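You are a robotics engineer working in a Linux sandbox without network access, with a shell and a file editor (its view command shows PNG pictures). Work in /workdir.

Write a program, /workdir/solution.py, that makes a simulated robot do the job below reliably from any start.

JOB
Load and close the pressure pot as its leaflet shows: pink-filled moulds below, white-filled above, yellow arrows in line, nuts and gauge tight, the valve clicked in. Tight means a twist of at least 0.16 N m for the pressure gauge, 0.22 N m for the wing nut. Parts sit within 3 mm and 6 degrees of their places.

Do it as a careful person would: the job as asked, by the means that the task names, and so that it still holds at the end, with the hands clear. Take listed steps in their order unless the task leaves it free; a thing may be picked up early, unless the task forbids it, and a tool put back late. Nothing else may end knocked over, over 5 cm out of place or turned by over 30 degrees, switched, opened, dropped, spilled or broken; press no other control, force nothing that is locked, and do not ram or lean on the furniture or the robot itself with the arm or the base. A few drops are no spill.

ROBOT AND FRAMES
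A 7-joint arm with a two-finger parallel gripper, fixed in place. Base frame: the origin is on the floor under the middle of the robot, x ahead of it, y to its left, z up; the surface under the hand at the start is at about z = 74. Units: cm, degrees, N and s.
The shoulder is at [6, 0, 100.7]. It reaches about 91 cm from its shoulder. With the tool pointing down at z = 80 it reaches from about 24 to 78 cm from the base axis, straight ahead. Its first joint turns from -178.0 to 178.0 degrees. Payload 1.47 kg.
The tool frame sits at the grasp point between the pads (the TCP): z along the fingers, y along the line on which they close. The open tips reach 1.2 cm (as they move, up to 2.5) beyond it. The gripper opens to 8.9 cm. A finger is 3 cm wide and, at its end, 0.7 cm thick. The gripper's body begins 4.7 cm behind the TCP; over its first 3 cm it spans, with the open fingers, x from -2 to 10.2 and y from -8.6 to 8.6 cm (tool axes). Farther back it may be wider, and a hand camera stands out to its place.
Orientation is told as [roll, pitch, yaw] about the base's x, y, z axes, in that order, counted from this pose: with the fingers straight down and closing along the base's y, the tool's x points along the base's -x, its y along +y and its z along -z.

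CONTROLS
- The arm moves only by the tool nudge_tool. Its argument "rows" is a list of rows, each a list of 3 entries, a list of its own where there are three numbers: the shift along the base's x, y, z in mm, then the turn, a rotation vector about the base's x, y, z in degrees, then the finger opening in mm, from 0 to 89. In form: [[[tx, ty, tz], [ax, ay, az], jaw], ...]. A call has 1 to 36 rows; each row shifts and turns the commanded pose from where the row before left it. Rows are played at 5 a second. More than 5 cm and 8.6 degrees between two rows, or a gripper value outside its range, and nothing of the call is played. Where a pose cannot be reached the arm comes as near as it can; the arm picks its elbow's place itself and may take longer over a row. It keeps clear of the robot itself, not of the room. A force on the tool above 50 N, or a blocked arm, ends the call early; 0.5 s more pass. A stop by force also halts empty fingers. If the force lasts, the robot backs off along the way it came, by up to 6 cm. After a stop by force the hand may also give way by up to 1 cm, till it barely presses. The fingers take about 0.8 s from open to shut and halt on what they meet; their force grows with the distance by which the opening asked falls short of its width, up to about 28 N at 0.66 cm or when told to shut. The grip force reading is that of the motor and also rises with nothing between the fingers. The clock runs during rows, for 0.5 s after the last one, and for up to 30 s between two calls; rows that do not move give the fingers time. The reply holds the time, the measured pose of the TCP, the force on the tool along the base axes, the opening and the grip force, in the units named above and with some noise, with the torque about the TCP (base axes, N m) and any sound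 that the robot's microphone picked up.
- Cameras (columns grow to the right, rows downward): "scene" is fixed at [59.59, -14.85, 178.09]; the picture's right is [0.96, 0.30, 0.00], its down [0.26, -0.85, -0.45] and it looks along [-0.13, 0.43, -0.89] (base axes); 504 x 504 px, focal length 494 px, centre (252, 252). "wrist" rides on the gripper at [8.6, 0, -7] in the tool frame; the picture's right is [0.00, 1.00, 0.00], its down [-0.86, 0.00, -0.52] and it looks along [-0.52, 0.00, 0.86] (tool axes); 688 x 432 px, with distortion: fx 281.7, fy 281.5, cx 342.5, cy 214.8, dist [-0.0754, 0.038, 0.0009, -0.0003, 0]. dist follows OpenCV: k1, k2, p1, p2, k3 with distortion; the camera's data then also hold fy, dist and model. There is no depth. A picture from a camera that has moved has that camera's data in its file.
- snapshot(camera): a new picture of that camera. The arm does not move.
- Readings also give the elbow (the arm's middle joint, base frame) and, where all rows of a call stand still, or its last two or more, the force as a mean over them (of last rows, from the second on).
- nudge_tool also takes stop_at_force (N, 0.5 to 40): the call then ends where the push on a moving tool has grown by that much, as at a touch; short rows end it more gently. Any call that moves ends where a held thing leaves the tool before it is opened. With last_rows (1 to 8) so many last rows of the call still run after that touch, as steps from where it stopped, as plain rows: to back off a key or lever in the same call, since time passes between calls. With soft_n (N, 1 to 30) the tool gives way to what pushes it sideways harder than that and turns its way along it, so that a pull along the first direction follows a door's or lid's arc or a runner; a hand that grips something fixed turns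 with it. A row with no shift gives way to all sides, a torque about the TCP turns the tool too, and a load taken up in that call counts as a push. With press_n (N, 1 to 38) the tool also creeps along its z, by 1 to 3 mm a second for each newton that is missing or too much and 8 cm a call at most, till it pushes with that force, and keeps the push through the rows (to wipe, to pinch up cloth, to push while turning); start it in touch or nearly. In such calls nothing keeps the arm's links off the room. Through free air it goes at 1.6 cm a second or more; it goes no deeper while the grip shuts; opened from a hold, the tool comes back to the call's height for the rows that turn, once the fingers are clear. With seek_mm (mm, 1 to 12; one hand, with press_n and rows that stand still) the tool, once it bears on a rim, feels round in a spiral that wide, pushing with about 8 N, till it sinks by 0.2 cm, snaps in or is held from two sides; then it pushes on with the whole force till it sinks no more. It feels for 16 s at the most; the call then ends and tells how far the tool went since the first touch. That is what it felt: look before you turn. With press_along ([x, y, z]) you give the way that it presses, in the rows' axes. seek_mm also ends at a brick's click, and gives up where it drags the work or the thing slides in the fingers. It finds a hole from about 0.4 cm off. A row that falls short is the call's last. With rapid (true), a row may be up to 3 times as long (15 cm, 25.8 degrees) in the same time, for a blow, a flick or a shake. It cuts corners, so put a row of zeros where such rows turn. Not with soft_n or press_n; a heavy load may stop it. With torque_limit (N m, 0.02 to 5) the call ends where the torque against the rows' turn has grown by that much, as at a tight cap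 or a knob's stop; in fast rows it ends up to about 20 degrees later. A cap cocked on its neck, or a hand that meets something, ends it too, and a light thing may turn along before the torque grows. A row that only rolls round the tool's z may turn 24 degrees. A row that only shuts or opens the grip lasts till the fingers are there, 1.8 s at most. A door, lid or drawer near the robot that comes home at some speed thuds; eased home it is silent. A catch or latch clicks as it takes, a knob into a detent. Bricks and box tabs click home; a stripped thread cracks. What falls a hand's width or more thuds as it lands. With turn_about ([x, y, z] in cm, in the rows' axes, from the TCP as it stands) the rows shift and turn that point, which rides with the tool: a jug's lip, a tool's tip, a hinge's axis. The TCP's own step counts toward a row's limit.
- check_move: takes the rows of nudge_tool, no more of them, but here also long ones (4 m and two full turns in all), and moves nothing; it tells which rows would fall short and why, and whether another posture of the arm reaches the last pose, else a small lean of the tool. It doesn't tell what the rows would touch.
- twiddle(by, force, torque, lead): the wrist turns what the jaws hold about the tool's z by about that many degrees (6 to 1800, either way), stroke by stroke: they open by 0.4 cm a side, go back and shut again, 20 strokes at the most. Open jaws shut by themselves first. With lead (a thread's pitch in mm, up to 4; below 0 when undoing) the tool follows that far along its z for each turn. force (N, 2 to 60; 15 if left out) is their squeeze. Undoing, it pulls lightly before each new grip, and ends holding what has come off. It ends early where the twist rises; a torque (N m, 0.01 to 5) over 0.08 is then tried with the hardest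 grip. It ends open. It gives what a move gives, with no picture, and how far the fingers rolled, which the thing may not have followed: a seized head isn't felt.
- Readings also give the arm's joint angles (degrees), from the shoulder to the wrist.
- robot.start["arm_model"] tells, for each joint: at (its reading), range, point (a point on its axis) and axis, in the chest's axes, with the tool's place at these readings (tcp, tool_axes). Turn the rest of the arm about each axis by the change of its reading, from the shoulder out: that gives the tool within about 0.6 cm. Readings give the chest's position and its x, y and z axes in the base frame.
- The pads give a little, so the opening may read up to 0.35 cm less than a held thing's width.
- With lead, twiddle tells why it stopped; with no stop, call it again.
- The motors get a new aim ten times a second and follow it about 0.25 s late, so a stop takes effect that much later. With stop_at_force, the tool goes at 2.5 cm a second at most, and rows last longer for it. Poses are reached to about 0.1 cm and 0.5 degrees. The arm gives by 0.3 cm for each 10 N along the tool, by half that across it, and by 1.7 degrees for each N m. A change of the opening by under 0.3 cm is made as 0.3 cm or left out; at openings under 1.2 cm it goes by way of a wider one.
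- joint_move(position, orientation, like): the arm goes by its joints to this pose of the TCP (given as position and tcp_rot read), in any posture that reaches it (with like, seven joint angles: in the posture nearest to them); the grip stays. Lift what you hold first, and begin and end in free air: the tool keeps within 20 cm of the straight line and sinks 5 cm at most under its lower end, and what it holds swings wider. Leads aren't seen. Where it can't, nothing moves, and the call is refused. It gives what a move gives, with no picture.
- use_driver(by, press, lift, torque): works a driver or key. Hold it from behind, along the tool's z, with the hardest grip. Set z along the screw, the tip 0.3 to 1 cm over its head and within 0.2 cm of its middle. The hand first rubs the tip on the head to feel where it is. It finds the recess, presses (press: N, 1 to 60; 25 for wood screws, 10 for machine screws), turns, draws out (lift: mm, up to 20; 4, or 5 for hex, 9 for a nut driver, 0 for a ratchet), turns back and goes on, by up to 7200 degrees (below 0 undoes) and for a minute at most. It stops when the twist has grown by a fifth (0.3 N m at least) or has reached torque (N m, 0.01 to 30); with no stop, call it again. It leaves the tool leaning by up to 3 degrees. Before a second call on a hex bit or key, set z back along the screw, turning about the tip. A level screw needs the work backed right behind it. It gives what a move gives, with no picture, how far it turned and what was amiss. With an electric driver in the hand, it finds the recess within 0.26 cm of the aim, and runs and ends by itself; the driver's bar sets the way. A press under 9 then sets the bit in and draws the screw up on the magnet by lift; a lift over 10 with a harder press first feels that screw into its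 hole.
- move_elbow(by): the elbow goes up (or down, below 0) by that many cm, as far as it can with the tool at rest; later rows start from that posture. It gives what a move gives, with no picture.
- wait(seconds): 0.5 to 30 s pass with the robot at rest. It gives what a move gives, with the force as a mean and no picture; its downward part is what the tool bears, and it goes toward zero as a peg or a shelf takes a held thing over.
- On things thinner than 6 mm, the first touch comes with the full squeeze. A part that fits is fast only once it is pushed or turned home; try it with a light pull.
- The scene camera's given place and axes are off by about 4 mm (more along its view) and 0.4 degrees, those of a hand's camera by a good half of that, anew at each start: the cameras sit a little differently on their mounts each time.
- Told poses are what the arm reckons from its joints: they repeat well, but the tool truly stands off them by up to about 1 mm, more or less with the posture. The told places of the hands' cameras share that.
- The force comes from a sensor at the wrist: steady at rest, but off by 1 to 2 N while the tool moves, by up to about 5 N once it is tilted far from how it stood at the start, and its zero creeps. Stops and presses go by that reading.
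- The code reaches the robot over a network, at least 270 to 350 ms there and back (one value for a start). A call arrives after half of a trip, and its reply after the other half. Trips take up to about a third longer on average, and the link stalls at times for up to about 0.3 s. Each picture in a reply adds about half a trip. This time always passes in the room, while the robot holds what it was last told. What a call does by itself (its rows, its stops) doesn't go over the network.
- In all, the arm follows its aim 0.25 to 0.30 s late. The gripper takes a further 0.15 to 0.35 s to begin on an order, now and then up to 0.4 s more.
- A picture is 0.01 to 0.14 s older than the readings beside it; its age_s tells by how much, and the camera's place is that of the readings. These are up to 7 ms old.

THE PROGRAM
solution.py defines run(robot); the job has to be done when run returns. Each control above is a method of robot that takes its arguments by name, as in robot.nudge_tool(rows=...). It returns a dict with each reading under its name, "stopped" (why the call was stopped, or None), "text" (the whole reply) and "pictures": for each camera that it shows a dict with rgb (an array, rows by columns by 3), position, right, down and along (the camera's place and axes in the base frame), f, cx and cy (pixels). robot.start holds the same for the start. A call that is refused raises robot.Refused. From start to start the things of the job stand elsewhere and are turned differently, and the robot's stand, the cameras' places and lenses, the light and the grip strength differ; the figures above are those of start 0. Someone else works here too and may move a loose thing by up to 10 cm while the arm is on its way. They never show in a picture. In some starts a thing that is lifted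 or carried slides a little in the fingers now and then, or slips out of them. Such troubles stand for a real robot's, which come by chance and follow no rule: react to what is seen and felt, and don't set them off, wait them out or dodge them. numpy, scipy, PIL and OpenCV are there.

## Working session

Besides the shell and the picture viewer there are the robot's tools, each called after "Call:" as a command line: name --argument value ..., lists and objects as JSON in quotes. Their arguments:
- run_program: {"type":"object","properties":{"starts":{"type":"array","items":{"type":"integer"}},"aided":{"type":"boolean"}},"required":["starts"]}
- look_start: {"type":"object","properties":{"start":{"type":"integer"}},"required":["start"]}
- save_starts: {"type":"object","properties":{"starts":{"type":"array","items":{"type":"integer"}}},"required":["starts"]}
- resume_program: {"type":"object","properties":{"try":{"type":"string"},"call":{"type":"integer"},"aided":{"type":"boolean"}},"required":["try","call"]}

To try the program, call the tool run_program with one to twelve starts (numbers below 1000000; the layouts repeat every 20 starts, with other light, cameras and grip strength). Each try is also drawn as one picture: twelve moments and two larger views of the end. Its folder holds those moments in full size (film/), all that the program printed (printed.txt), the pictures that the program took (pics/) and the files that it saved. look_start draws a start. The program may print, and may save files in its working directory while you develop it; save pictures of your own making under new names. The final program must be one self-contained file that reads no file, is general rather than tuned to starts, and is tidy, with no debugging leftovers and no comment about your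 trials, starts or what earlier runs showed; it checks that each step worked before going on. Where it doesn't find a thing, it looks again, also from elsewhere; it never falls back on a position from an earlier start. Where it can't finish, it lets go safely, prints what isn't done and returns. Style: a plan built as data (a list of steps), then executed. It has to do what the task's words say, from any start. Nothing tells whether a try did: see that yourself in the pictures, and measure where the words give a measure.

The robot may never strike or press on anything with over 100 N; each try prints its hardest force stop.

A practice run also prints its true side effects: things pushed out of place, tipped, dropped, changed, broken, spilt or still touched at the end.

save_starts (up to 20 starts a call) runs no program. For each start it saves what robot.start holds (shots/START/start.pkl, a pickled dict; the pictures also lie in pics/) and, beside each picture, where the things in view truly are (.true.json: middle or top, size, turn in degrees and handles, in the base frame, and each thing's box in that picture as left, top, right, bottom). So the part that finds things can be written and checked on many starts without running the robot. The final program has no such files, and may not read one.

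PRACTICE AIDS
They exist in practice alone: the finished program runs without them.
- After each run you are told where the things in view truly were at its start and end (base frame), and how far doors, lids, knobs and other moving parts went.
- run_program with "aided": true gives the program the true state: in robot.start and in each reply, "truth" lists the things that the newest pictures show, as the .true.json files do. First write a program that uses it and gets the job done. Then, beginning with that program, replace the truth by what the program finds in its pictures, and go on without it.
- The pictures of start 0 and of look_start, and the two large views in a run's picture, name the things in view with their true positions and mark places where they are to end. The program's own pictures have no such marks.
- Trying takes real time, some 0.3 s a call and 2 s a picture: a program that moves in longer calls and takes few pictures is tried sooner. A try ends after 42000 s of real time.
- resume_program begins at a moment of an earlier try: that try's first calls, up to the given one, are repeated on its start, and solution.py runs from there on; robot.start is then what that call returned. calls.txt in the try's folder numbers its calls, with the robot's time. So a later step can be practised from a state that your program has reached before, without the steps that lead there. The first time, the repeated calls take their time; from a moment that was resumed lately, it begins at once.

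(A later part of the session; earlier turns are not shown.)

```bash
cd /workdir && cat src/1_geometry.py src/2_shapes.py src/3_parts.py
```

```text
"""Load and close the pressure pot.

Poses are 4x4 matrices in the robot's base frame, in centimetres and degrees. Each part has one
shape description, from which the program finds it in pictures and keeps the hand clear of it.
The job itself is the list PLAN at the end of the file.
"""
from collections import namedtuple
from copy import copy
from functools import lru_cache

import cv2
import numpy as np
from scipy.ndimage import binary_fill_holes, distance_transform_edt, map_coordinates
from scipy.spatial.transform import Rotation

TABLE = 74.0
X, Y, Z = np.eye(3)


class Trouble(Exception):
    """A step did not work as intended."""


# ---------------------------------------------------------------- geometry

def shift(x=0.0, y=0.0, z=0.0):
    """A translation; the arguments may be arrays."""
    x, y, z = np.broadcast_arrays(x, y, z)
    pose = np.tile(np.eye(4), x.shape + (1, 1))
    pose[..., :3, 3] = np.stack([x, y, z], -1)
    return pose


def spin(vector):
    """A rotation by a rotation vector, or by each of several."""
    vector = np.asarray(vector, float)
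    pose = np.tile(np.eye(4), vector.shape[:-1] + (1, 1))
    turned = Rotation.from_rotvec(vector.reshape(-1, 3), degrees=True).as_matrix()
    pose[..., :3, :3] = turned.reshape(vector.shape[:-1] + (3, 3))
    return pose


def turn(axis, angle):
    return spin(np.multiply.outer(angle, axis))


def small_move(values):
    """The pose for three shifts and three turns."""
    return shift(*values[:3]) @ spin(values[3:])


def inverse(pose):
    return np.linalg.inv(pose)


def place_of(pose):
    return pose[..., :3, 3]


def rotation_vector(pose):
    return Rotation.from_matrix(pose[..., :3, :3]).as_rotvec(degrees=True)


def carry(pose, points):
    """Points (n, 3) taken along by a pose, or by each of several."""
    return points @ np.swapaxes(pose[..., :3, :3], -1, -2) + pose[..., None, :3, 3]


def raised(pose, height, way=Z):
    return shift(*np.multiply.outer(way, height)) @ pose


def turned_in_place(pose, vector):
    """The pose turned about its own origin by a rotation vector in base axes."""
    result = spin(vector) @ pose
    result[..., :3, 3] = place_of(pose)
    return result


def between(start, end, count):
    """Evenly spaced poses from start (left out) to end."""
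    share = np.arange(1, count + 1)[:, None] / count
    poses = spin(share * rotation_vector(end @ inverse(start))) @ start
    poses[:, :3, 3] = place_of(start) + share * (place_of(end) - place_of(start))
    return poses


def length(vector):
    return np.linalg.norm(vector, axis=-1)


def unit(vector):
    return vector / np.maximum(length(vector), 1e-9)[..., None]


def apart(one, other):
    return length(place_of(one) - place_of(other))


def angle_between(one, other):
    return np.degrees(np.arccos(np.clip(np.sum(unit(one) * unit(other), -1), -1, 1)))


def heading(vector):
    return np.degrees(np.arctan2(vector[..., 1], vector[..., 0]))


def wrapped(angle, period=360):
    return (angle + period / 2) % period - period / 2


def unrolled(pose, period=360):
    """The pose turned about its own z till its x axis is level."""
    return pose @ turn(Z, -wrapped(heading(pose[2, 1::-1]), period))


def grid(*axes):
    """All combinations of the given values, one flat array for each axis."""
    return [values.ravel() for values in np.meshgrid(*axes, indexing='ij')]


# ---------------------------------------------------------------- shapes

def circle(radius, x=0.0, y=0.0):
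    angles = np.linspace(0, 2 * np.pi, 24 if radius < 1.5 else 72, endpoint=False)
    return np.c_[x + radius * np.cos(angles), y + radius * np.sin(angles)]


def oval(half_x, half_y, x=0.0, power=3.25):
    rays = circle(2.0) * np.sqrt([half_x, half_y])
    size = np.sum(np.abs(rays / [half_x, half_y]) ** power, 1) ** (1 / power)
    return rays / size[:, None] + [x, 0]


def egg(half_x, half_y, x, y):
    cosine, sine = circle(1.0).T
    return np.c_[x + half_x * cosine, y + half_y * sine * (1 - 0.22 * cosine)]


def rectangle(x0, x1, half_y):
    return np.array([[x0, -half_y], [x1, -half_y], [x1, half_y], [x0, half_y]], float)


def arrow(tail, point):
    return np.array([[tail, -2.25], [point, 0], [tail, 2.25]])


def along_outline(outline, spacing):
    """Points along a closed outline, and the index of the side that each lies on."""
    sides = np.roll(outline, -1, 0) - outline
    counts = np.ceil(length(sides) / spacing).astype(int)
    side = np.repeat(np.arange(len(outline)), counts)
    share = np.concatenate([(np.arange(n) + 0.5) / n for n in counts])
    return outline[side] + share[:, None] * sides[side], side


def outward_normals(outline):
    sides = np.roll(outline, -1, 0) - outline
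    return unit(np.c_[sides[:, 1], -sides[:, 0]])


def inside(outline, points):
    """Which points lie in a convex, anticlockwise outline."""
    normals = outward_normals(outline)
    return np.all(points @ normals.T <= np.sum(outline * normals, 1) + 1e-6, 1)


class Solid:
    """A prism from z0 to z1, perhaps with a hole through it.

    `edge` names the picture channel in which it is brighter than its surroundings;
    `flat` says that only its top face shows so.
    """

    def __init__(self, outline, z0, z1, colour=None, edge=None, hole=None, flat=False, frame=np.eye(4)):
        self.outline, self.hole, self.frame = np.array(outline, float), hole, frame
        self.z0, self.z1, self.colour, self.edge, self.flat = z0, z1, colour, edge, flat or z1 - z0 < 0.05
        self.ring = hole is not None and np.ptp(hole[:, 0]) > 3

    def covers(self, points):
        covered = inside(self.outline, points)
        return covered if self.hole is None else covered & ~inside(self.hole, points)

    def blocks(self, points, camera):
        """Which of the points the solid hides from the camera, if its hole is left aside."""
        points, camera = carry(inverse(self.frame), points), carry(inverse(self.frame), camera[None])
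        sides = outward_normals(self.outline)
        normals = np.vstack([np.c_[sides, np.zeros(len(sides))], Z, -Z])
        room = np.r_[np.sum(self.outline * sides, 1), self.z1, -self.z0] - 0.03 - points @ normals.T
        slope = (camera - points) @ normals.T
        meeting = room / np.where(np.abs(slope) < 1e-9, 1e-9, slope)
        return np.where(slope < 0, meeting, 0).max(1, initial=0) < np.where(slope >= 0, meeting, 1).min(1)

    def convex_pieces(self):
        """The corners of convex pieces that make up the solid."""
        flats = [self.outline]
        if self.ring:
            flats = [np.vstack([np.roll(line, -first, 0)[:4] for line in (self.outline, self.hole)])
                     for first in range(0, len(self.hole), 3)]
        return [carry(self.frame, np.vstack([np.c_[flat, np.full(len(flat), z)] for z in (self.z0, self.z1)])) for flat in flats]

    def skin(self, spacing):
        """Points all over the surface."""
        low, high = self.outline.min(0), self.outline.max(0)
        face = np.c_[tuple(grid(*[np.arange(a + spacing / 2, b, spacing) for a, b in zip(low, high)]))]
        face = face[self.covers(face)]
        rim = [along_outline(line, spacing)[0] for line in (self.outline, self.hole) if line is not None]
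        rim = np.vstack(rim + [self.outline])
        if len(self.outline) > 12:
            rim = rim[np.unique(np.round(rim / spacing * 1.5), axis=0, return_index=True)[1]]
        levels = np.linspace(self.z0, self.z1, int((self.z1 - self.z0) / spacing) + 2)
        layers = [(face, self.z0), (face, self.z1)] + [(rim, z) for z in levels]
        return carry(self.frame, np.vstack([np.c_[flat, np.full(len(flat), z)] for flat, z in layers]))


def skin_of(solids, spacing):
    return np.vstack([solid.skin(spacing) for solid in solids])


# ---------------------------------------------------------------- the hand

HAND_DOWN = np.diag([-1.0, 1.0, -1.0, 1.0])
CAMERA = shift(8.6, 0, -7) @ turn(Y, -31.1) @ turn(Z, 90)
PAD_HALF = 1.55
WIDE_OPEN = 8.9


def tip_reach(opening):
    """How far the fingertips stand beyond the TCP; they swing on an arc."""
    return np.sqrt(5.5 ** 2 - (opening / 2 - 0.9) ** 2) - 3.0


def slab(profile, half_x, side=1):
    """A piece of the hand, from its (y, z) profile and half thickness."""
    points = np.array(profile, float) * [side, 1]
    return Solid(cv2.convexHull(points.astype(np.float32))[:, 0], -half_x, half_x, frame=spin(unit(X + Y + Z) * 120))


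def finger_solids(opening):
    y, z = opening / 2, tip_reach(opening)
    pieces = [([(y, z), (y + 0.7, z), (y + 0.7, z - 4.1), (y, z - 4.1)], PAD_HALF),
              ([(y + 0.7, z - 1.0), (y + 1.25, z - 1.1), (y + 1.4, z - 4.6), (y + 0.3, z - 4.6)], 0.95),
              ([(y + 1.3, z - 3.2), (y + 3.3, z - 5.5), (5.3 + 0.84 * y, -4.7 - 0.5 * y), (5.3 + 0.84 * y, -9.6),
                (1.5, -7.6), (y + 0.3, z - 4.6)], 1.5)]
    return [slab(profile, half, side) for profile, half in pieces for side in (1, -1)]


BODY = [Solid(oval(2.6, 5.0), -7.0, -4.6), Solid(oval(3.4, 5.2), -11.0, -7.0), Solid(circle(4.3), -21.0, -11.0),
        Solid(rectangle(-5.5, -2.5, 1.8), -12.0, -8.0), Solid(rectangle(3.0, 9.5, 1.5), -12.5, -9.5),
        Solid(rectangle(-1.4, 1.4, 1.3), -2.8, 0.2, frame=CAMERA)]


@lru_cache(None)
def hand_skin(opening):
    """Points all over the hand, closest on the fingertips."""
    fingers = finger_solids(opening)
    points = skin_of(fingers[4:] + BODY, 0.8)
    points = points[np.unique(np.round(points / 0.9), axis=0, return_index=True)[1]]
    return np.vstack([skin_of(fingers[:4], 0.6), points])


# ---------------------------------------------------------------- the parts

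Grip = namedtuple('Grip', 'pose width opening squeeze cost final')
"""A way to hold a part: the tool's pose in the part's frame, the jaws' openings, and whether it serves to fit it."""

Thread = namedtuple('Thread', 'pitch free most')
"""A thread's pitch, and the degrees that it surely turns freely and at the most."""

UPRIGHT = np.eye(4)
ALL_ROUND = range(0, 360, 15)


def pinches(point, width, opening, yaws, tilts, reach, rest=UPRIGHT, squeeze=0.0, cost=0.0, final=True, offset=0.0):
    """Grips from above on a resting part, with the fingertips `reach` lower than the pinched point.

    At yaw 0 the jaws close along y; a tilt above 0 leans the hand so that its camera comes on top.
    """
    grips = []
    for yaw, tilt in zip(*grid(yaws, tilts)):
        sine, cosine = abs(np.sin(np.radians(tilt))), np.cos(np.radians(tilt))
        depth = min(reach / (sine + cosine), PAD_HALF)
        on_pad = shift(np.sign(tilt) * (PAD_HALF - depth) + offset, 0, depth - tip_reach(width))
        pose = inverse(rest) @ shift(*point) @ turn(Z, yaw) @ turn(Y, tilt) @ HAND_DOWN @ on_pad
        grips.append(Grip(pose, width, opening, squeeze, cost + abs(tilt) / (60 if tilt > 0 else 40), final))
    return grips


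def wall_pinches(radius, height, width, opening, reach):
    grips = pinches((0, radius, height), width, opening, (0, 180), (0, 20, 40, -45), reach)
    return [grip._replace(pose=turn(Z, yaw) @ grip.pose, final=grip.cost < 0.5) for yaw in ALL_ROUND for grip in grips]


class Kind:
    """A kind of thing. Its origin is the middle of its underside as assembled, with z up.

    `rests` are the ways in which it may lie on the table, `tumbles` those that only a fall leads to, and `stages`
    those in which it can be put down. `period` is the turn about z after which it is the same again (0: any).
    """

    def __init__(self, name, solids, grips=(), period=360, rests=(UPRIGHT,), stages=None, thread=None, tumbles=()):
        self.name, self.solids, self.grips, self.period, self.thread = name, solids, grips, period, thread
        self.rests, self.lies, self.stages = rests, rests + tumbles, stages or rests + tumbles
        self.skin = skin_of(solids, 0.15)
        self.rough_skin = skin_of(solids, 0.7)
        self.middle = (self.skin.min(0) + self.skin.max(0)) / 2
        self.radius = length(self.skin - self.middle).max()
        self.small = self.radius < 3.5


STUDS = [(5.8, 7.8), (-5.8, -7.8), (-5.8, 7.8), (5.8, -7.8)]
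PLATE_TOP, DISC_TOP, STUD_TOP, SHELF_TOP, LID_TOP, PORT_TOP = 1.05, 1.72, 10.8, 3.0, 0.5, 1.95
TRAY_X, TRAY_FLOOR, PORT_Y, VALVE_HEIGHT = 3.3, 1.83, 4.6, 3.85
LEGS = [(x, y) for x in (1.6, -1.6) for y in (5.7, -5.7)]


def tray_rims(z):
    return [Solid(oval(2.36, 4.56, x), z, z + 0.3, 'black', 'dark', oval(2.1, 4.3, x)) for x in (TRAY_X, -TRAY_X)]


def lying(height, angle=90):
    return shift(z=height) @ turn(X, angle)


BASE = Kind(
    'base',
    [Solid(rectangle(-8, 9.2, 9.2), 0, PLATE_TOP, 'blue', 'blue', flat=True),
     Solid(arrow(7.76, 9.17), PLATE_TOP, PLATE_TOP + 0.02, 'yellow', 'yellow'),
     Solid(circle(6.9), PLATE_TOP, DISC_TOP, 'grey')] + tray_rims(DISC_TOP)
    + [Solid(circle(0.74, x, y), DISC_TOP, DISC_TOP + 0.3, 'black', 'dark', circle(0.44, x, y)) for x, y in LEGS]
    + [Solid(circle(0.4, x, y), PLATE_TOP, STUD_TOP) for x, y in STUDS])
FILLS = (1.9, -1.9)
ACROSS = dict(width=3.85, opening=4.7, yaws=(90, 270), squeeze=3.45)
MOULD_ON_SIDE, MOULD_OVERTURNED = shift(z=1.88) @ turn(Y, 90), shift(z=1.52) @ turn(Y, 180)


def mould_solids(bottom):
    return ([Solid(oval(1.88, 4.11, power=3.55), bottom, 1.52, 'magenta', 'magenta')]
            + [Solid(side * egg(1.55, 1.35, 0.09, 1.9), 1.53, 1.56, 'fill', 'green') for side in (1, -1)])


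MOULD_IN_TRAY = Kind('mould', mould_solids(0.35))
MOULD = Kind(
    'mould', mould_solids(0),
    [grip for y in (0, 2.5, -2.5) for grip in pinches((0, y, 1.1), tilts=(0, 15, 30), reach=0.6, cost=abs(y) / 5, **ACROSS)]
    + pinches((0, 0, 1.0), tilts=(-25, 30, 45), reach=0.8, final=False, **ACROSS)
    + [grip for rest in (UPRIGHT, MOULD_OVERTURNED)
       for grip in pinches((0, 0, 1.0), 8.25, WIDE_OPEN, (0, 180), (0, 20, 40, 52, 60), 0.8, rest, 7.8, 2, False)],
    180, tumbles=(MOULD_ON_SIDE, MOULD_OVERTURNED))
SHELF = Kind(
    'shelf',
    [Solid(circle(6.6), SHELF_TOP - 0.3, SHELF_TOP, 'white', 'blue', flat=True),
     Solid(circle(0.62), SHELF_TOP, 5.7, 'black', 'dark')] + tray_rims(SHELF_TOP)
    + [Solid(circle(0.35, x, y), 0, SHELF_TOP - 0.3) for x, y in LEGS],
    pinches((0, 0, 4.9), 1.25, 3.0, ALL_ROUND, (0, 15, 30), 1.2), 180)
BARREL = Kind(
    'barrel', [Solid(circle(7.6), 0, 7.5, 'glass', 'glass', circle(7.0))], wall_pinches(7.25, 6.6, 0.72, 2.2, 1.0), 0)
BARREL_OVERTURNED = lying(7.5, 180)
SEAL = Kind(
    'seal', [Solid(circle(8.2), 0, 1.08, 'red', 'red', circle(6.88), flat=True)], wall_pinches(7.5, 0.7, 1.42, 2.8, 0.55), 0)
LID = Kind(
    'lid',
    [Solid(rectangle(-8, 8, 9.2), 0, LID_TOP, 'blue', 'blue', flat=True),
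     Solid(arrow(6.52, 7.93), LID_TOP, LID_TOP + 0.02, 'yellow', 'yellow'),
     Solid(circle(1.18), LID_TOP, 2.8, 'black', 'yellow')]
    + [Solid(circle(0.9, 0, y), LID_TOP, PORT_TOP, 'brass', 'yellow', circle(0.38, 0, y), True) for y in (PORT_Y, -PORT_Y)]
    + [Solid(circle(0.48, x, y), LID_TOP - 0.02, LID_TOP, None, 'yellow') for x, y in STUDS],
    pinches((0, 0, 2.0), 2.37, 3.8, ALL_ROUND, (0, 15, 30), 1.2))
WING = np.array([(0.71, 0.23), (1.72, 0.78), (1.88, 1.87), (1.74, 2.1), (1.5, 2.18), (1.0, 2.17), (0.71, 1.33)])
NUT_FLAT, NUT_PROPPED, VALVE_FLAT, GAUGE_FLAT = lying(0.8), lying(1.25, 120), lying(1.1), lying(2.1)
NUT = Kind(
    'wing nut',
    [Solid(circle(0.8), 0, 1.2, 'steel', 'shiny', circle(0.42))]
    + [Solid(WING, -0.195, 0.195, 'steel', 'shiny', frame=turn(Z, yaw) @ turn(X, 90)) for yaw in (0, 180)],
    pinches((0, 0, 0.8), 1.6, 3.0, (0, 180), (0,), 0.55) + pinches((0, 0, 0.8), 1.6, 3.0, (0, 180), (15, 30), 0.6)
    + pinches((0, -1.85, 0.8), 3.8, 5.0, (90, 270), (-25, 0, 20, 35, 48), 0.67, NUT_FLAT, final=False)
    + pinches((0, -1.95, 0.8), 3.8, 5.0, (90,), (60,), 0.67, NUT_FLAT, final=False)
    + pinches((0, -1.72, 0.8), 3.8, 5.0, (270,), (62,), 0.67, NUT_FLAT, final=False)
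    + pinches((0, -1.1, 0.8), 2.2, 3.6, (0, 180), (0,), 0.67, NUT_FLAT, cost=0.7, final=False)
    + pinches((0, -1.65, 0.36), 3.8, 5.0, (90, 270), (-20, 0, 20), 0.23, NUT_PROPPED, cost=1.5, final=False),
    180, (UPRIGHT, NUT_FLAT, NUT_PROPPED), (UPRIGHT, NUT_FLAT), Thread(0.125, 1900, 3600))
VALVE = Kind(
    'valve',
    [Solid(circle(0.35), 0, 1.05, 'brass', 'yellow'), Solid(circle(0.86), 1.05, 2.3, 'brass', 'yellow'),
     Solid(circle(1.08), 2.3, VALVE_HEIGHT, 'red', 'red')],
    pinches((0, -3.05, 1.1), 2.17, 3.6, (90, 270), (52, 58), 0.95, VALVE_FLAT)
    + pinches((0, -3.05, 1.1), 2.17, 3.6, (90, 270), (45,), 0.95, VALVE_FLAT, cost=1)
    + pinches((0, -3.05, 1.1), 2.17, 3.6, (90, 270), (-30, -15, 0, 15, 30), 0.95, VALVE_FLAT, final=False)
    + pinches((0, -1.95, 1.1), 3.9, 5.1, (0, 180), (0, 20, 35, 50), 0.95, VALVE_FLAT, cost=0.7, final=False),
    0, (VALVE_FLAT,))
GAUGE = Kind(
    'gauge',
    [Solid(circle(0.35), 0, 0.9, None, 'yellow'), Solid(circle(0.65), 0.9, 1.8, 'brass'),
     Solid(circle(2.1), 1.8, 3.68, 'black', 'dark'), Solid(circle(1.86), 3.68, 3.7, 'white', 'light')],
    pinches((0, 0, 2.9), 4.12, 5.4, ALL_ROUND, (0, 15, 30, 45), 1.0)
    + pinches((0, -2.75, 2.1), 4.12, 5.4, (90, 270), (-30, -15, 0, 15, 30, 45, 58), 1.1, GAUGE_FLAT, cost=0.3),
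    0, (UPRIGHT, GAUGE_FLAT), (GAUGE_FLAT,), Thread(0.1, 800, 2200))
BLOCK = Kind('drilled block', [Solid(rectangle(-6, 6, 2.5), 0, 1.8, 'wood', 'wood')], period=180)
LEAFLET = Kind('leaflet', [Solid(rectangle(0, 30, 21), 0, 0.04, 'white', 'paper', frame=turn(Y, -62))])


class Seat:
    """A part's place in the pot, told from the part in the seat `support`.

    `depth` is how far the part goes down between close neighbours, `lean` how far it may lean there,
    and `any_yaw` lets it be turned any way.
    """

    def __init__(self, kind, support, place, depth, lean=3, any_yaw=False, pink=False):
        self.kind, self.support, self.place, self.depth = kind, support, shift(*place), depth
        self.lean, self.period, self.pink = lean, 0 if any_yaw else kind.period, pink


BASE_SEAT = Seat(BASE, None, (0, 0, 0), 0)
LOWER_TRAYS = [Seat(MOULD, BASE_SEAT, (x, 0, DISC_TOP), 0.3, 8, pink=True) for x in (-TRAY_X, TRAY_X)]
SHELF_SEAT = Seat(SHELF, BASE_SEAT, (0, 0, DISC_TOP), 0.3)
UPPER_TRAYS = [Seat(MOULD, SHELF_SEAT, (x, 0, SHELF_TOP), 0.3, 8) for x in (-TRAY_X, TRAY_X)]
BARREL_SEAT = Seat(BARREL, BASE_SEAT, (0, 0, 1.15), 5.2)
SEAL_SEAT = Seat(SEAL, BASE_SEAT, (0, 0, 7.95), 0.7)
LID_SEAT = Seat(LID, BASE_SEAT, (0, 0, 9.12), 1.7)
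NUT_SEATS = [Seat(NUT, LID_SEAT, (x, y, 1.36), 0.35, 10, any_yaw=True) for x, y in STUDS]
VALVE_PORT = Seat(VALVE, LID_SEAT, (0, PORT_Y, 1.36), 0.6, 17)
VALVE_HOME = Seat(VALVE, LID_SEAT, (0, PORT_Y, 0.88), 1.1, 5)
GAUGE_PORT = Seat(GAUGE, LID_SEAT, (0, -PORT_Y, 1.45), 0.5, 10)


class Thing:
    """One thing on the table. `seat` is set once it sits in the pot, `fallen` while it may not lie flat on the table."""

    def __init__(self, kind, pose=None):
        self.kind, self.pose, self.seat, self.fallen = kind, pose, None, False
        self.pinkness = self.turned = 0.0

    @property
    def middle(self):
        return carry(self.pose, self.kind.middle[None])[0]

    @property
    def lowest(self):
        return carry(self.pose, self.kind.skin)[:, 2].min()

    @property
    def askew(self):
        return all(abs(self.pose[2, 2] - rest[2, 2]) > 0.1 for rest in self.kind.rests)

    @property
    def at_rest(self):
        return self.lowest < TABLE + 0.35 and not self.askew

    @property
    def way_in(self):
        """The side from which the fingers come: from above, but along the axis of a ring."""
        return self.pose[:3, 2] if self.kind.solids[0].ring else Z

    @property
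    def pink(self):
        return self.pinkness > 0.25
```

```bash
cd /workdir && cat src/4_arm.py src/6_room.py src/7_planner.py
```

```text
# ---------------------------------------------------------------- the arm

class Chain:
    """Kinematics of the arm. The third joint is held, which keeps the elbow up."""

    def __init__(self, start):
        model = start['arm_model']
        chest = shift(*start['chest position'])
        chest[:3, :3] = Rotation.from_matrix(np.transpose(start['chest axes'])).as_matrix()
        self.tool = shift(*model['tcp'])
        self.tool[:3, :3] = Rotation.from_matrix(np.transpose(model['tool_axes'])).as_matrix()
        self.tool = chest @ self.tool
        self.at, self.limits = np.array(model['at']), np.array(model['range'])
        self.points = carry(chest, np.array(model['point']))
        self.axes = unit(np.array(model['axis']) @ chest[:3, :3].T)
        self.shoulder = self.points[0]
        bends = np.tile(self.at, (180, 1))
        bends[:, 3] = np.linspace(*self.limits[3], 180)
        self.limits[3, 0] = bends[length(self.forward(bends)[1][:, 5] - self.shoulder).argmax(), 3]

    def forward(self, joints):
        """Tool poses, joint places and joint axes for each row of joint angles."""
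        angles = np.radians(joints - self.at)[..., None, None]
        cross = np.cross(np.eye(3), self.axes[:, None])
        steps = np.tile(np.eye(4), joints.shape + (1, 1))
        steps[..., :3, :3] = np.eye(3) + np.sin(angles) * cross + (1 - np.cos(angles)) * (cross @ cross)
        steps[..., :3, 3] = self.points - (steps[..., :3, :3] @ self.points[..., None])[..., 0]
        for joint in range(1, 7):
            steps[:, joint] = steps[:, joint - 1] @ steps[:, joint]
        places = (steps[..., :3, :3] @ self.points[..., None])[..., 0] + place_of(steps)
        return steps[:, 6] @ self.tool, places, (steps[..., :3, :3] @ self.axes[..., None])[..., 0]

    def first_guess(self, poses):
        joints = np.tile([0.0, 20, 0, 80, 0, 60, 0], (len(poses), 1))
        joints[:, 0] = heading(place_of(poses) - 24.7 * poses[:, :3, 2] - self.shoulder)
        tool = self.forward(joints)[0]
        swing = unit(np.cross(poses[:, :3, 2], tool[:, :3, 2])) * angle_between(poses[:, :3, 2], tool[:, :3, 2])[:, None]
        joints[:, 6] = heading((inverse(tool) @ spin(swing) @ poses)[:, :3, 0])
        return joints

    def solve(self, poses, near=None):
        """Joint angles for tool poses, and the degrees that each posture has to spare (below 0: out of reach)."""
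        joints = self.first_guess(poses) if near is None else np.tile(near, (len(poses), 1)).astype(float)
        miss = np.zeros(len(poses))
        busy = np.arange(len(poses))
        for _ in range(40):
            tool, places, axes = self.forward(joints[busy])
            twist = rotation_vector(poses[busy, :3, :3] @ np.swapaxes(tool[:, :3, :3], 1, 2))
            error = np.c_[place_of(poses[busy]) - place_of(tool), 20 * np.radians(twist)]
            slopes = np.concatenate([np.cross(axes, place_of(tool)[:, None] - places), 20 * axes], 2)
            slopes[:, 2] = 0
            gram = np.swapaxes(slopes, 1, 2) @ slopes + 0.5 * np.eye(6)
            step = np.degrees(slopes @ np.linalg.solve(gram, error[..., None]))[..., 0]
            joints[busy] += step * np.minimum(1, 20 / (np.abs(step).max(1, keepdims=True) + 1e-9))
            joints[:, 3] = np.maximum(joints[:, 3], self.limits[3, 0] + 3)
            miss[busy] = length(error)
            busy = busy[miss[busy] > 0.01]
            if not len(busy):
                break
        if near is None:
            joints[:, 6] = wrapped(joints[:, 6])
        spare = np.minimum(joints - self.limits[:, 0], self.limits[:, 1] - joints).min(1)
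        return joints, np.where(miss < 0.05, spare, -1.0)


class Arm:
    """The robot's controls. Keeps the commanded pose (`aim`) beside the measured one (`pose`).

    `excess` is how much too high the robot tells its poses; it is taken off all of them.
    """

    def __init__(self, robot):
        self.robot = robot
        self.chain = Chain(robot.start)
        self.jaw, self.lost_hold, self.excess = WIDE_OPEN, False, 0.0
        self.read(robot.start)
        self.aim = self.pose

    def read(self, reply):
        self.pose = shift(*(reply['position'] - self.excess * Z))
        self.pose[:3, :3] = Rotation.from_euler('xyz', reply['tcp_rot'], degrees=True).as_matrix() @ HAND_DOWN[:3, :3]
        self.joints = np.array(reply['joint angles'], float)
        self.force, self.torque = np.array(reply['ft_force']), np.array(reply['ft_torque'])
        self.width = reply['grip_width']
        self.stopped = reply.get('stopped')
        self.text = reply.get('text', '')
        self.lost_hold = self.lost_hold or 'left the tool' in self.text

    def correct_height(self, excess):
        self.excess += excess
        self.pose, self.aim = raised(self.pose, -excess), raised(self.aim, -excess)

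    def follow(self, poses, **options):
        """Goes through the poses, one row each. True if no stop came on the way."""
        for first in range(0, len(poses), 36):
            part = np.array(poses[first:first + 36])
            before = np.concatenate([[self.aim], part[:-1]])
            shifts, turns = 10 * (place_of(part) - place_of(before)), rotation_vector(part @ inverse(before))
            rows = [[s.round(4).tolist(), t.round(5).tolist(), 10 * float(self.jaw)] for s, t in zip(shifts, turns)]
            self.read(self.robot.nudge_tool(rows=rows, **options))
            self.aim = self.pose if self.stopped or 'press_n' in options else part[-1]
            if self.stopped:
                return False
        return True

    def steps_to(self, start, goal, step=3.0):
        turning = length(rotation_vector(goal @ inverse(start)))
        return between(start, goal, int(max(apart(start, goal) / step, turning / 7)) + 1)

    def go(self, goal, step=3.0, **options):
        return self.follow(self.steps_to(self.aim, goal, step), **options)

    def close_in(self, goal, step=3.0, **options):
        """Like `go`, but makes up for what the measured pose lacks of the commanded one."""
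        return self.go(goal @ inverse(self.pose) @ self.aim, step, **options)

    def push_down(self, goal, force):
        """Pushes down toward the goal step by step, making up for how the arm gives sideways.

        Ends there, at the force, or once a part that has clicked bears firmly, and then eases off.
        """
        for _ in range(25):
            x, y, z = place_of(goal - self.pose)
            if self.force[2] > force or z > 0 or not self.go(shift(x, y, -0.22) @ self.aim):
                break
            if 'snap' in self.text:
                force = min(force, self.force[2] + 7)
        self.go(self.pose, 1.0)

    def swing(self, goal, joints):
        """Goes to the goal by the joints. True if no stop came on the way."""
        angles = Rotation.from_matrix((goal @ HAND_DOWN)[:3, :3]).as_euler('xyz', degrees=True)
        position = place_of(raised(goal, self.excess))
        self.read(self.robot.joint_move(position=position.tolist(), orientation=angles.tolist(), like=joints.tolist()))
        self.aim = self.pose if self.stopped else goal
        return not self.stopped

    def set_jaw(self, opening):
        self.jaw = float(np.clip(opening, 0, WIDE_OPEN))
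        self.follow([self.aim])
        self.lost_hold = False

    def rest(self, seconds=0.5):
        self.read(self.robot.wait(seconds=seconds))

    def picture(self):
        picture = self.robot.snapshot(camera='wrist')['pictures']['wrist']
        return dict(picture, position=picture['position'] - self.excess * Z)


# ---------------------------------------------------------------- free space

class Relief:
    """The heights of the known things over the table, widened by several margins."""

    CELL, STEP = 0.2, 0.125
    CORNER, SIZE = np.array([-50.0, -90.0]), (900, 1100)
    MARGINS = (0.0, 0.3, 0.7, 1.5, 3.0)

    def __init__(self, things):
        heights = np.zeros(self.SIZE, np.uint8)
        for thing in things:
            points = carry(thing.pose, thing.kind.skin)
            levels = np.clip(np.round((points[:, 2] - TABLE) / self.STEP), 1, 220).astype(np.uint8)
            np.maximum.at(heights, self.cells(points), levels)
        self.layers = []
        for margin in self.MARGINS:
            size = 2 * int(np.ceil(margin / self.CELL)) + 1
            wide = cv2.dilate(heights, cv2.getStructuringElement(cv2.MORPH_ELLIPSE, (size, size)))
            self.layers.append(np.where(wide > 0, wide + np.uint8(margin / self.STEP), 0))

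    def cells(self, points):
        index = ((points[..., :2] - self.CORNER) / self.CELL).astype(np.int32)
        return np.clip(index[..., 0], 0, self.SIZE[0] - 1), np.clip(index[..., 1], 0, self.SIZE[1] - 1)

    def height(self, points):
        """The height of the highest thing under the points."""
        return TABLE + self.STEP * self.layers[0][self.cells(points)].max()

    def margin(self, points):
        """The widest margin that each set of points (n, m, 3) keeps; -1 where it would touch."""
        result = np.full(len(points), -1.0)
        cells, levels = self.cells(points), (points[..., 2] - TABLE) / self.STEP
        for margin, layer in zip(self.MARGINS, self.layers):
            result[np.all(levels > layer[cells] + 0.7, 1)] = margin
        return result


BALL = np.vstack([[0, 0, -1.0], np.c_[circle(0.7)[::3], np.full(8, -0.7)], np.c_[circle(1.0)[::2], np.zeros(12)]])


def link_points(chain, joints):
    """Points under the wrist and the forearm."""
    places = chain.forward(joints)[1]
    centres = np.stack([places[:, 6], places[:, 5], (places[:, 5] * 2 + places[:, 3]) / 3], 1)
    return (centres[:, :, None] + 5.5 * BALL).reshape(len(joints), -1, 3)


class Mover:
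    """Moves the hand through the free space over the table."""

    def __init__(self, arm):
        self.arm, self.chain = arm, arm.chain

    def rate(self, poses, hand, relief):
        """The margin that the arm keeps at each pose, its joint angles there and their degrees to spare."""
        joints, spare = self.chain.solve(poses)
        margin = np.full(len(poses), -1.0)
        for batch in np.array_split(np.flatnonzero(spare > 8), len(poses) // 400 + 1):
            if len(batch):
                points = np.concatenate([carry(poses[batch], hand), link_points(self.chain, joints[batch])], 1)
                margin[batch] = relief.margin(points)
        return margin, joints, spare

    def ascents(self, pose, joints, heights):
        """For each height, a pose over this one that the arm reaches (drawn in if need be), or None."""
        level, pull = grid(heights, [0, 3, 6, 10, 15])
        inward = unit((self.chain.shoulder - place_of(pose)) * [1, 1, 0])
        poses = shift(pull * inward[0], pull * inward[1], np.maximum(level - pose[2, 3], 0)) @ pose
        solved, spare = self.chain.solve(poses, joints)
        good = (spare > 3).reshape(len(heights), -1)
        first = np.arange(len(heights)) * good.shape[1] + good.argmax(1)
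        return [(poses[i], solved[i]) if ok else None for i, ok in zip(first, good.any(1))]

    def knee(self, pose, joints):
        """How far the arm reaches straight up from a pose, 3 cm at the most."""
        rises = np.array([3.0, 2.0, 1.0, 0.0])
        return rises[np.argmax((self.chain.solve(raised(pose, rises), joints)[1] > 3) | (rises == 0))]

    def way_up(self, pose, knee, top):
        """Poses from a low pose to one over it, straight up as far as the knee."""
        bend = raised(pose, min(top[2, 3] - pose[2, 3], knee))
        legs = [self.arm.steps_to(a, b, 2.0) for a, b in ((pose, bend), (bend, top)) if apart(a, b) > 0.01]
        return np.concatenate([[pose]] + legs)

    def route(self, goal, relief, body):
        """The lowest way up, across by the joints, and down on which the points `body` keep well clear."""
        joints, spare = self.chain.solve(goal[None])
        if spare[0] < 0:
            raise Trouble('the place is out of reach')
        heights, best = TABLE + np.arange(8, 40, 2.0), None
        knees = self.knee(self.arm.aim, self.arm.joints), self.knee(goal, joints[0])
        for up, down in zip(self.ascents(self.arm.aim, self.arm.joints, heights), self.ascents(goal, joints[0], heights)):
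            if up is None or down is None:
                continue
            rise, fall = self.way_up(self.arm.aim, knees[0], up[0]), self.way_up(goal, knees[1], down[0])
            path = np.linspace(up[1], down[1], int(np.abs(up[1] - down[1]).max() / 2) + 8)
            points = np.concatenate([carry(self.chain.forward(path)[0], body), link_points(self.chain, path)], 1)
            margin = min(relief.margin(points).min(), (points[..., 2].min() - TABLE) / 5)
            slanted = [pose for way in (rise, fall) for pose in way if length(place_of(pose - way[0])[:2]) > 0.1]
            if slanted:
                margin = min(margin, 2 * relief.margin(carry(np.array(slanted), body)).min())
            if best is None or margin > best[0]:
                best = margin, rise[1:], path, fall[-2::-1]
            if margin >= 1.5:
                break
        if best is None or best[0] < 0.3:
            raise Trouble('there is no free way for the arm')
        return best[1:]

    def cross(self, path):
        """Follows a straight line in the joints, in pieces on which the tool stays near its chord. True if no stop came."""
        poses = self.chain.forward(path)[0]
        places, half = place_of(poses), len(path) // 2
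        bulge = length(places - np.linspace(places[0], places[-1], len(path))).max()
        if bulge < 16 and places[:, 2].min() > places[[0, -1], 2].min() - 3:
            try:
                return self.arm.swing(poses[-1], path[-1])
            except self.arm.robot.Refused:
                if half < 6:
                    raise
        return self.cross(path[:half + 1]) and self.cross(path[half:])

    def travel(self, goal, relief, opening=None, load=None):
        """Takes the hand to the goal: empty, with the jaws going to `opening`, or with the points `load` in it."""
        arm = self.arm
        body = hand_skin(round(arm.width, 1) if opening is None else max(opening, arm.jaw))
        rise, path, fall = self.route(goal, relief, body if load is None else np.vstack([body, load]))
        done = arm.follow(rise)
        if done and opening is not None and opening > arm.jaw:
            arm.set_jaw(opening)
        done = done and self.cross(path)
        if done and opening is not None and opening < arm.jaw:
            arm.set_jaw(opening)
        if not (done and arm.follow(fall, stop_at_force=12)):
            raise Trouble(arm.stopped)

    def touch(self, tool, relief):
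        """Feels with the shut fingertips for a surface that they would meet at a pose. Gives how much higher it is."""
        self.travel(raised(tool, 1.5), relief, opening=0.0)
        self.arm.close_in(raised(tool, 0.7))
        self.arm.close_in(raised(tool, -0.6), 0.15, stop_at_force=4)
        return self.arm.pose[2, 3] - tool[2, 3]

    def viewpoint(self, target, distance, relief, slant=0, side=0):
        """A free pose from which the wrist camera sees the target, about `slant` degrees off the vertical
        and turned about `side` degrees from the outward direction."""
        outward = heading(target - self.chain.shoulder)
        yaw, lean, scale = grid(np.arange(-150, 151, 15), [-30, -15, 0, 15, 30], [1, 1.2, 1.5])
        poses = turn(Z, outward + 180 + yaw) @ turn(Y, 31 - lean) @ HAND_DOWN
        cameras = poses @ CAMERA
        poses[:, :3, 3] = target - cameras[:, :3, 2] * distance * scale[:, None] - place_of(cameras)
        margin, _, spare = self.rate(poses, hand_skin(WIDE_OPEN), relief)
        cost = np.abs(yaw - side) / 60 + np.abs(lean - slant) / 20 + 4 * (scale - 1) + 10 / np.maximum(spare, 1)
        cost[(margin < 3) | (poses[:, 2, 3] < TABLE + 5)] = np.inf
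        if not np.isfinite(cost.min()):
            raise Trouble('there is no place to look from')
        return poses[cost.argmin()]


# ---------------------------------------------------------------- choosing grips

Carry = namedtuple('Carry', 'cost grip goal final')
CARRY_COST = 3.0
PRESSES = pinches((0, 0, 0), 0.0, 0.0, ALL_ROUND, (0, 15, 30), 0.0)


class Planner:
    """Finds how to bring a part to its seat: at once, or by putting it down and taking it anew.

    `shunned` holds the tool's poses at which a grip has failed.
    """

    def __init__(self, mover):
        self.mover = mover
        self.shunned = []

    def grip_costs(self, grips, poses, relief):
        """The cost of each grip (columns) on a part at each pose (rows); infinite where it can't be done."""
        tools = poses[:, None] @ np.array([grip.pose for grip in grips])
        usable = (tools[..., 2, 2] < -0.42) & (np.abs(tools[..., 2, 1]) < 0.3)
        costs = np.full(usable.shape, np.inf)
        openings = np.array([grip.opening for grip in grips])
        for opening in np.unique(openings):
            chosen = usable & (openings == opening)
            if chosen.any():
                margin, joints, spare = self.mover.rate(tools[chosen], hand_skin(opening), relief)
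                tight = np.interp(margin, Relief.MARGINS, (3.0, 1.0, 0.3, 0.0, 0.0))
                awkward = 12 / np.maximum(spare, 1) + np.abs(joints[:, 4]) / 120
                costs[chosen] = np.where(margin < 0, np.inf, tight + awkward)
        tilt, slant = angle_between(tools[..., :3, 2], -Z), angle_between(place_of(tools @ CAMERA - tools), Z)
        costs += np.maximum(tilt - 45, 0) / 15 + np.maximum(slant - 70, 0) / 15
        for failed in self.shunned:
            costs += 2 * ((apart(tools, failed) < 1) & (angle_between(tools[..., :3, 0], failed[:3, 0]) < 10))
        return costs

    def fingertips_on(self, spot, relief):
        """The best pose of the tool for setting the shut fingertips on a spot."""
        costs = self.grip_costs(PRESSES, raised(spot, 0.5)[None], relief)[0] + [press.cost for press in PRESSES]
        if not np.isfinite(costs.min()):
            raise Trouble('the spot to be touched is out of reach')
        return spot @ PRESSES[costs.argmin()].pose

    def free_spots(self, kind, relief, table):
        """A few roomy spots on the table, well within reach."""
        points = np.c_[tuple(grid(np.arange(-20, 80, 2.0), np.arange(-60, 80, 2.0)))]
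        reach = length(points - self.mover.chain.shoulder[:2])
        depth = np.array([cv2.pointPolygonTest(table, point.tolist(), True) for point in points])
        low, tall = (cv2.distanceTransform((relief.layers[0] * relief.STEP <= height).astype(np.uint8), cv2.DIST_L2, 3)
                     [relief.cells(points)] * relief.CELL for height in (0, 4))
        worth = np.minimum(low, 9) + np.minimum(tall, 20) / 2 + np.minimum(depth, 10) - np.abs(reach - 52) / 3
        worth[(low < kind.radius + 1) | (depth < kind.radius * 0.7)] = -np.inf
        spots = []
        while len(spots) < 3 and np.isfinite(worth.max()):
            spots.append(points[worth.argmax()])
            worth[length(points - spots[-1]) < 7] = -np.inf
        return spots

    def stages(self, thing, lies, relief, table):
        """Poses at roomy spots for a thing that lies in one of the given ways, turned any way."""
        return np.array([shift(*spot, TABLE) @ turn(Z, yaw) @ lie for spot in self.free_spots(thing.kind, relief, table)
                         for lie in lies for yaw in range(0, 360, 20)]).reshape(-1, 4, 4)

    def relocation(self, thing, relief, table):
        """A carry that only brings a thing to a roomy spot, if need be in a rough grip.

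        A small thing that stands in an odd way is tipped over there, if the hand can do so.
        """
        kind, middle = thing.kind, thing.middle
        lie = shift(-middle[0], -middle[1], -thing.lowest) @ thing.pose
        grips, lies = list(kind.grips), [lie]
        if kind.small:
            grips += pinches((0, 0, 1.1), 0.0, round(2 * kind.radius + 0.7, 1), ALL_ROUND, (-20, 0, 20, 35, 50, 62), 0.95, lie,
                             cost=3, final=False)
        if kind.small and thing.askew:
            tipped = [turn(axis, 75 if kind is GAUGE else 55) @ lie for axis in (X, Y, -X, -Y)]
            lies += [raised(pose, 0.6 - Thing(kind, pose).lowest) for pose in tipped]
        stages = self.stages(thing, lies, relief, table)
        if not len(stages):
            raise Trouble('there is no room on the table')
        unchanged = np.isclose(stages[:, 2, 2], lie[2, 2])
        costs = (self.grip_costs(grips, thing.pose[None], relief) + self.grip_costs(grips, stages, relief)
                 + [grip.cost for grip in grips] + 10 * unchanged[:, None])
        goal, grip = np.unravel_index(costs.argmin(), costs.shape)
        if not np.isfinite(costs[goal, grip]):
            raise Trouble(f'there is no way to take hold of the {kind.name}')
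        return Carry(costs[goal, grip], grips[grip], stages[goal], False)

    def next_carry(self, thing, seats, relief, table):
        """The first carry of the cheapest way from where the thing lies to one of the poses `seats`.

        What lies askew is first laid flat, and a larger part is never tipped farther than it lies.
        """
        kind = thing.kind
        own = np.array([grip.cost for grip in kind.grips]) + CARRY_COST
        here = self.grip_costs(kind.grips, thing.pose[None], relief)[0] + own
        seated = self.grip_costs(kind.grips, seats, relief) + [0 if grip.final else np.inf for grip in kind.grips]
        direct = here + seated + 4 * CARRY_COST * (thing.fallen and thing.pose[2, 2] < 0.97)
        options = [(direct, seats, True)]
        rests = [rest @ shift(*-kind.middle * [1, 1, 0]) for rest in kind.stages
                 if kind.small or rest[2, 2] > thing.pose[2, 2] - 0.5]
        stages = self.stages(thing, rests, relief, table) if direct.min() > 3 * CARRY_COST else []
        if len(stages):
            staged = self.grip_costs(kind.grips, stages, relief)
            to_go = (staged + own + seated.min(0)).min(1)
            for _ in range(2):
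                to_go = np.minimum(to_go, (staged + own + (staged + to_go[:, None]).min(0)).min(1))
            options.append((here + staged + to_go[:, None], stages, False))
        costs, goals, final = min(options, key=lambda option: option[0].min())
        goal, grip = np.unravel_index(costs.argmin(), costs.shape)
        if not np.isfinite(costs[goal, grip]):
            return self.relocation(thing, relief, table)
        return Carry(costs[goal, grip], kind.grips[grip], goals[goal], final)
```

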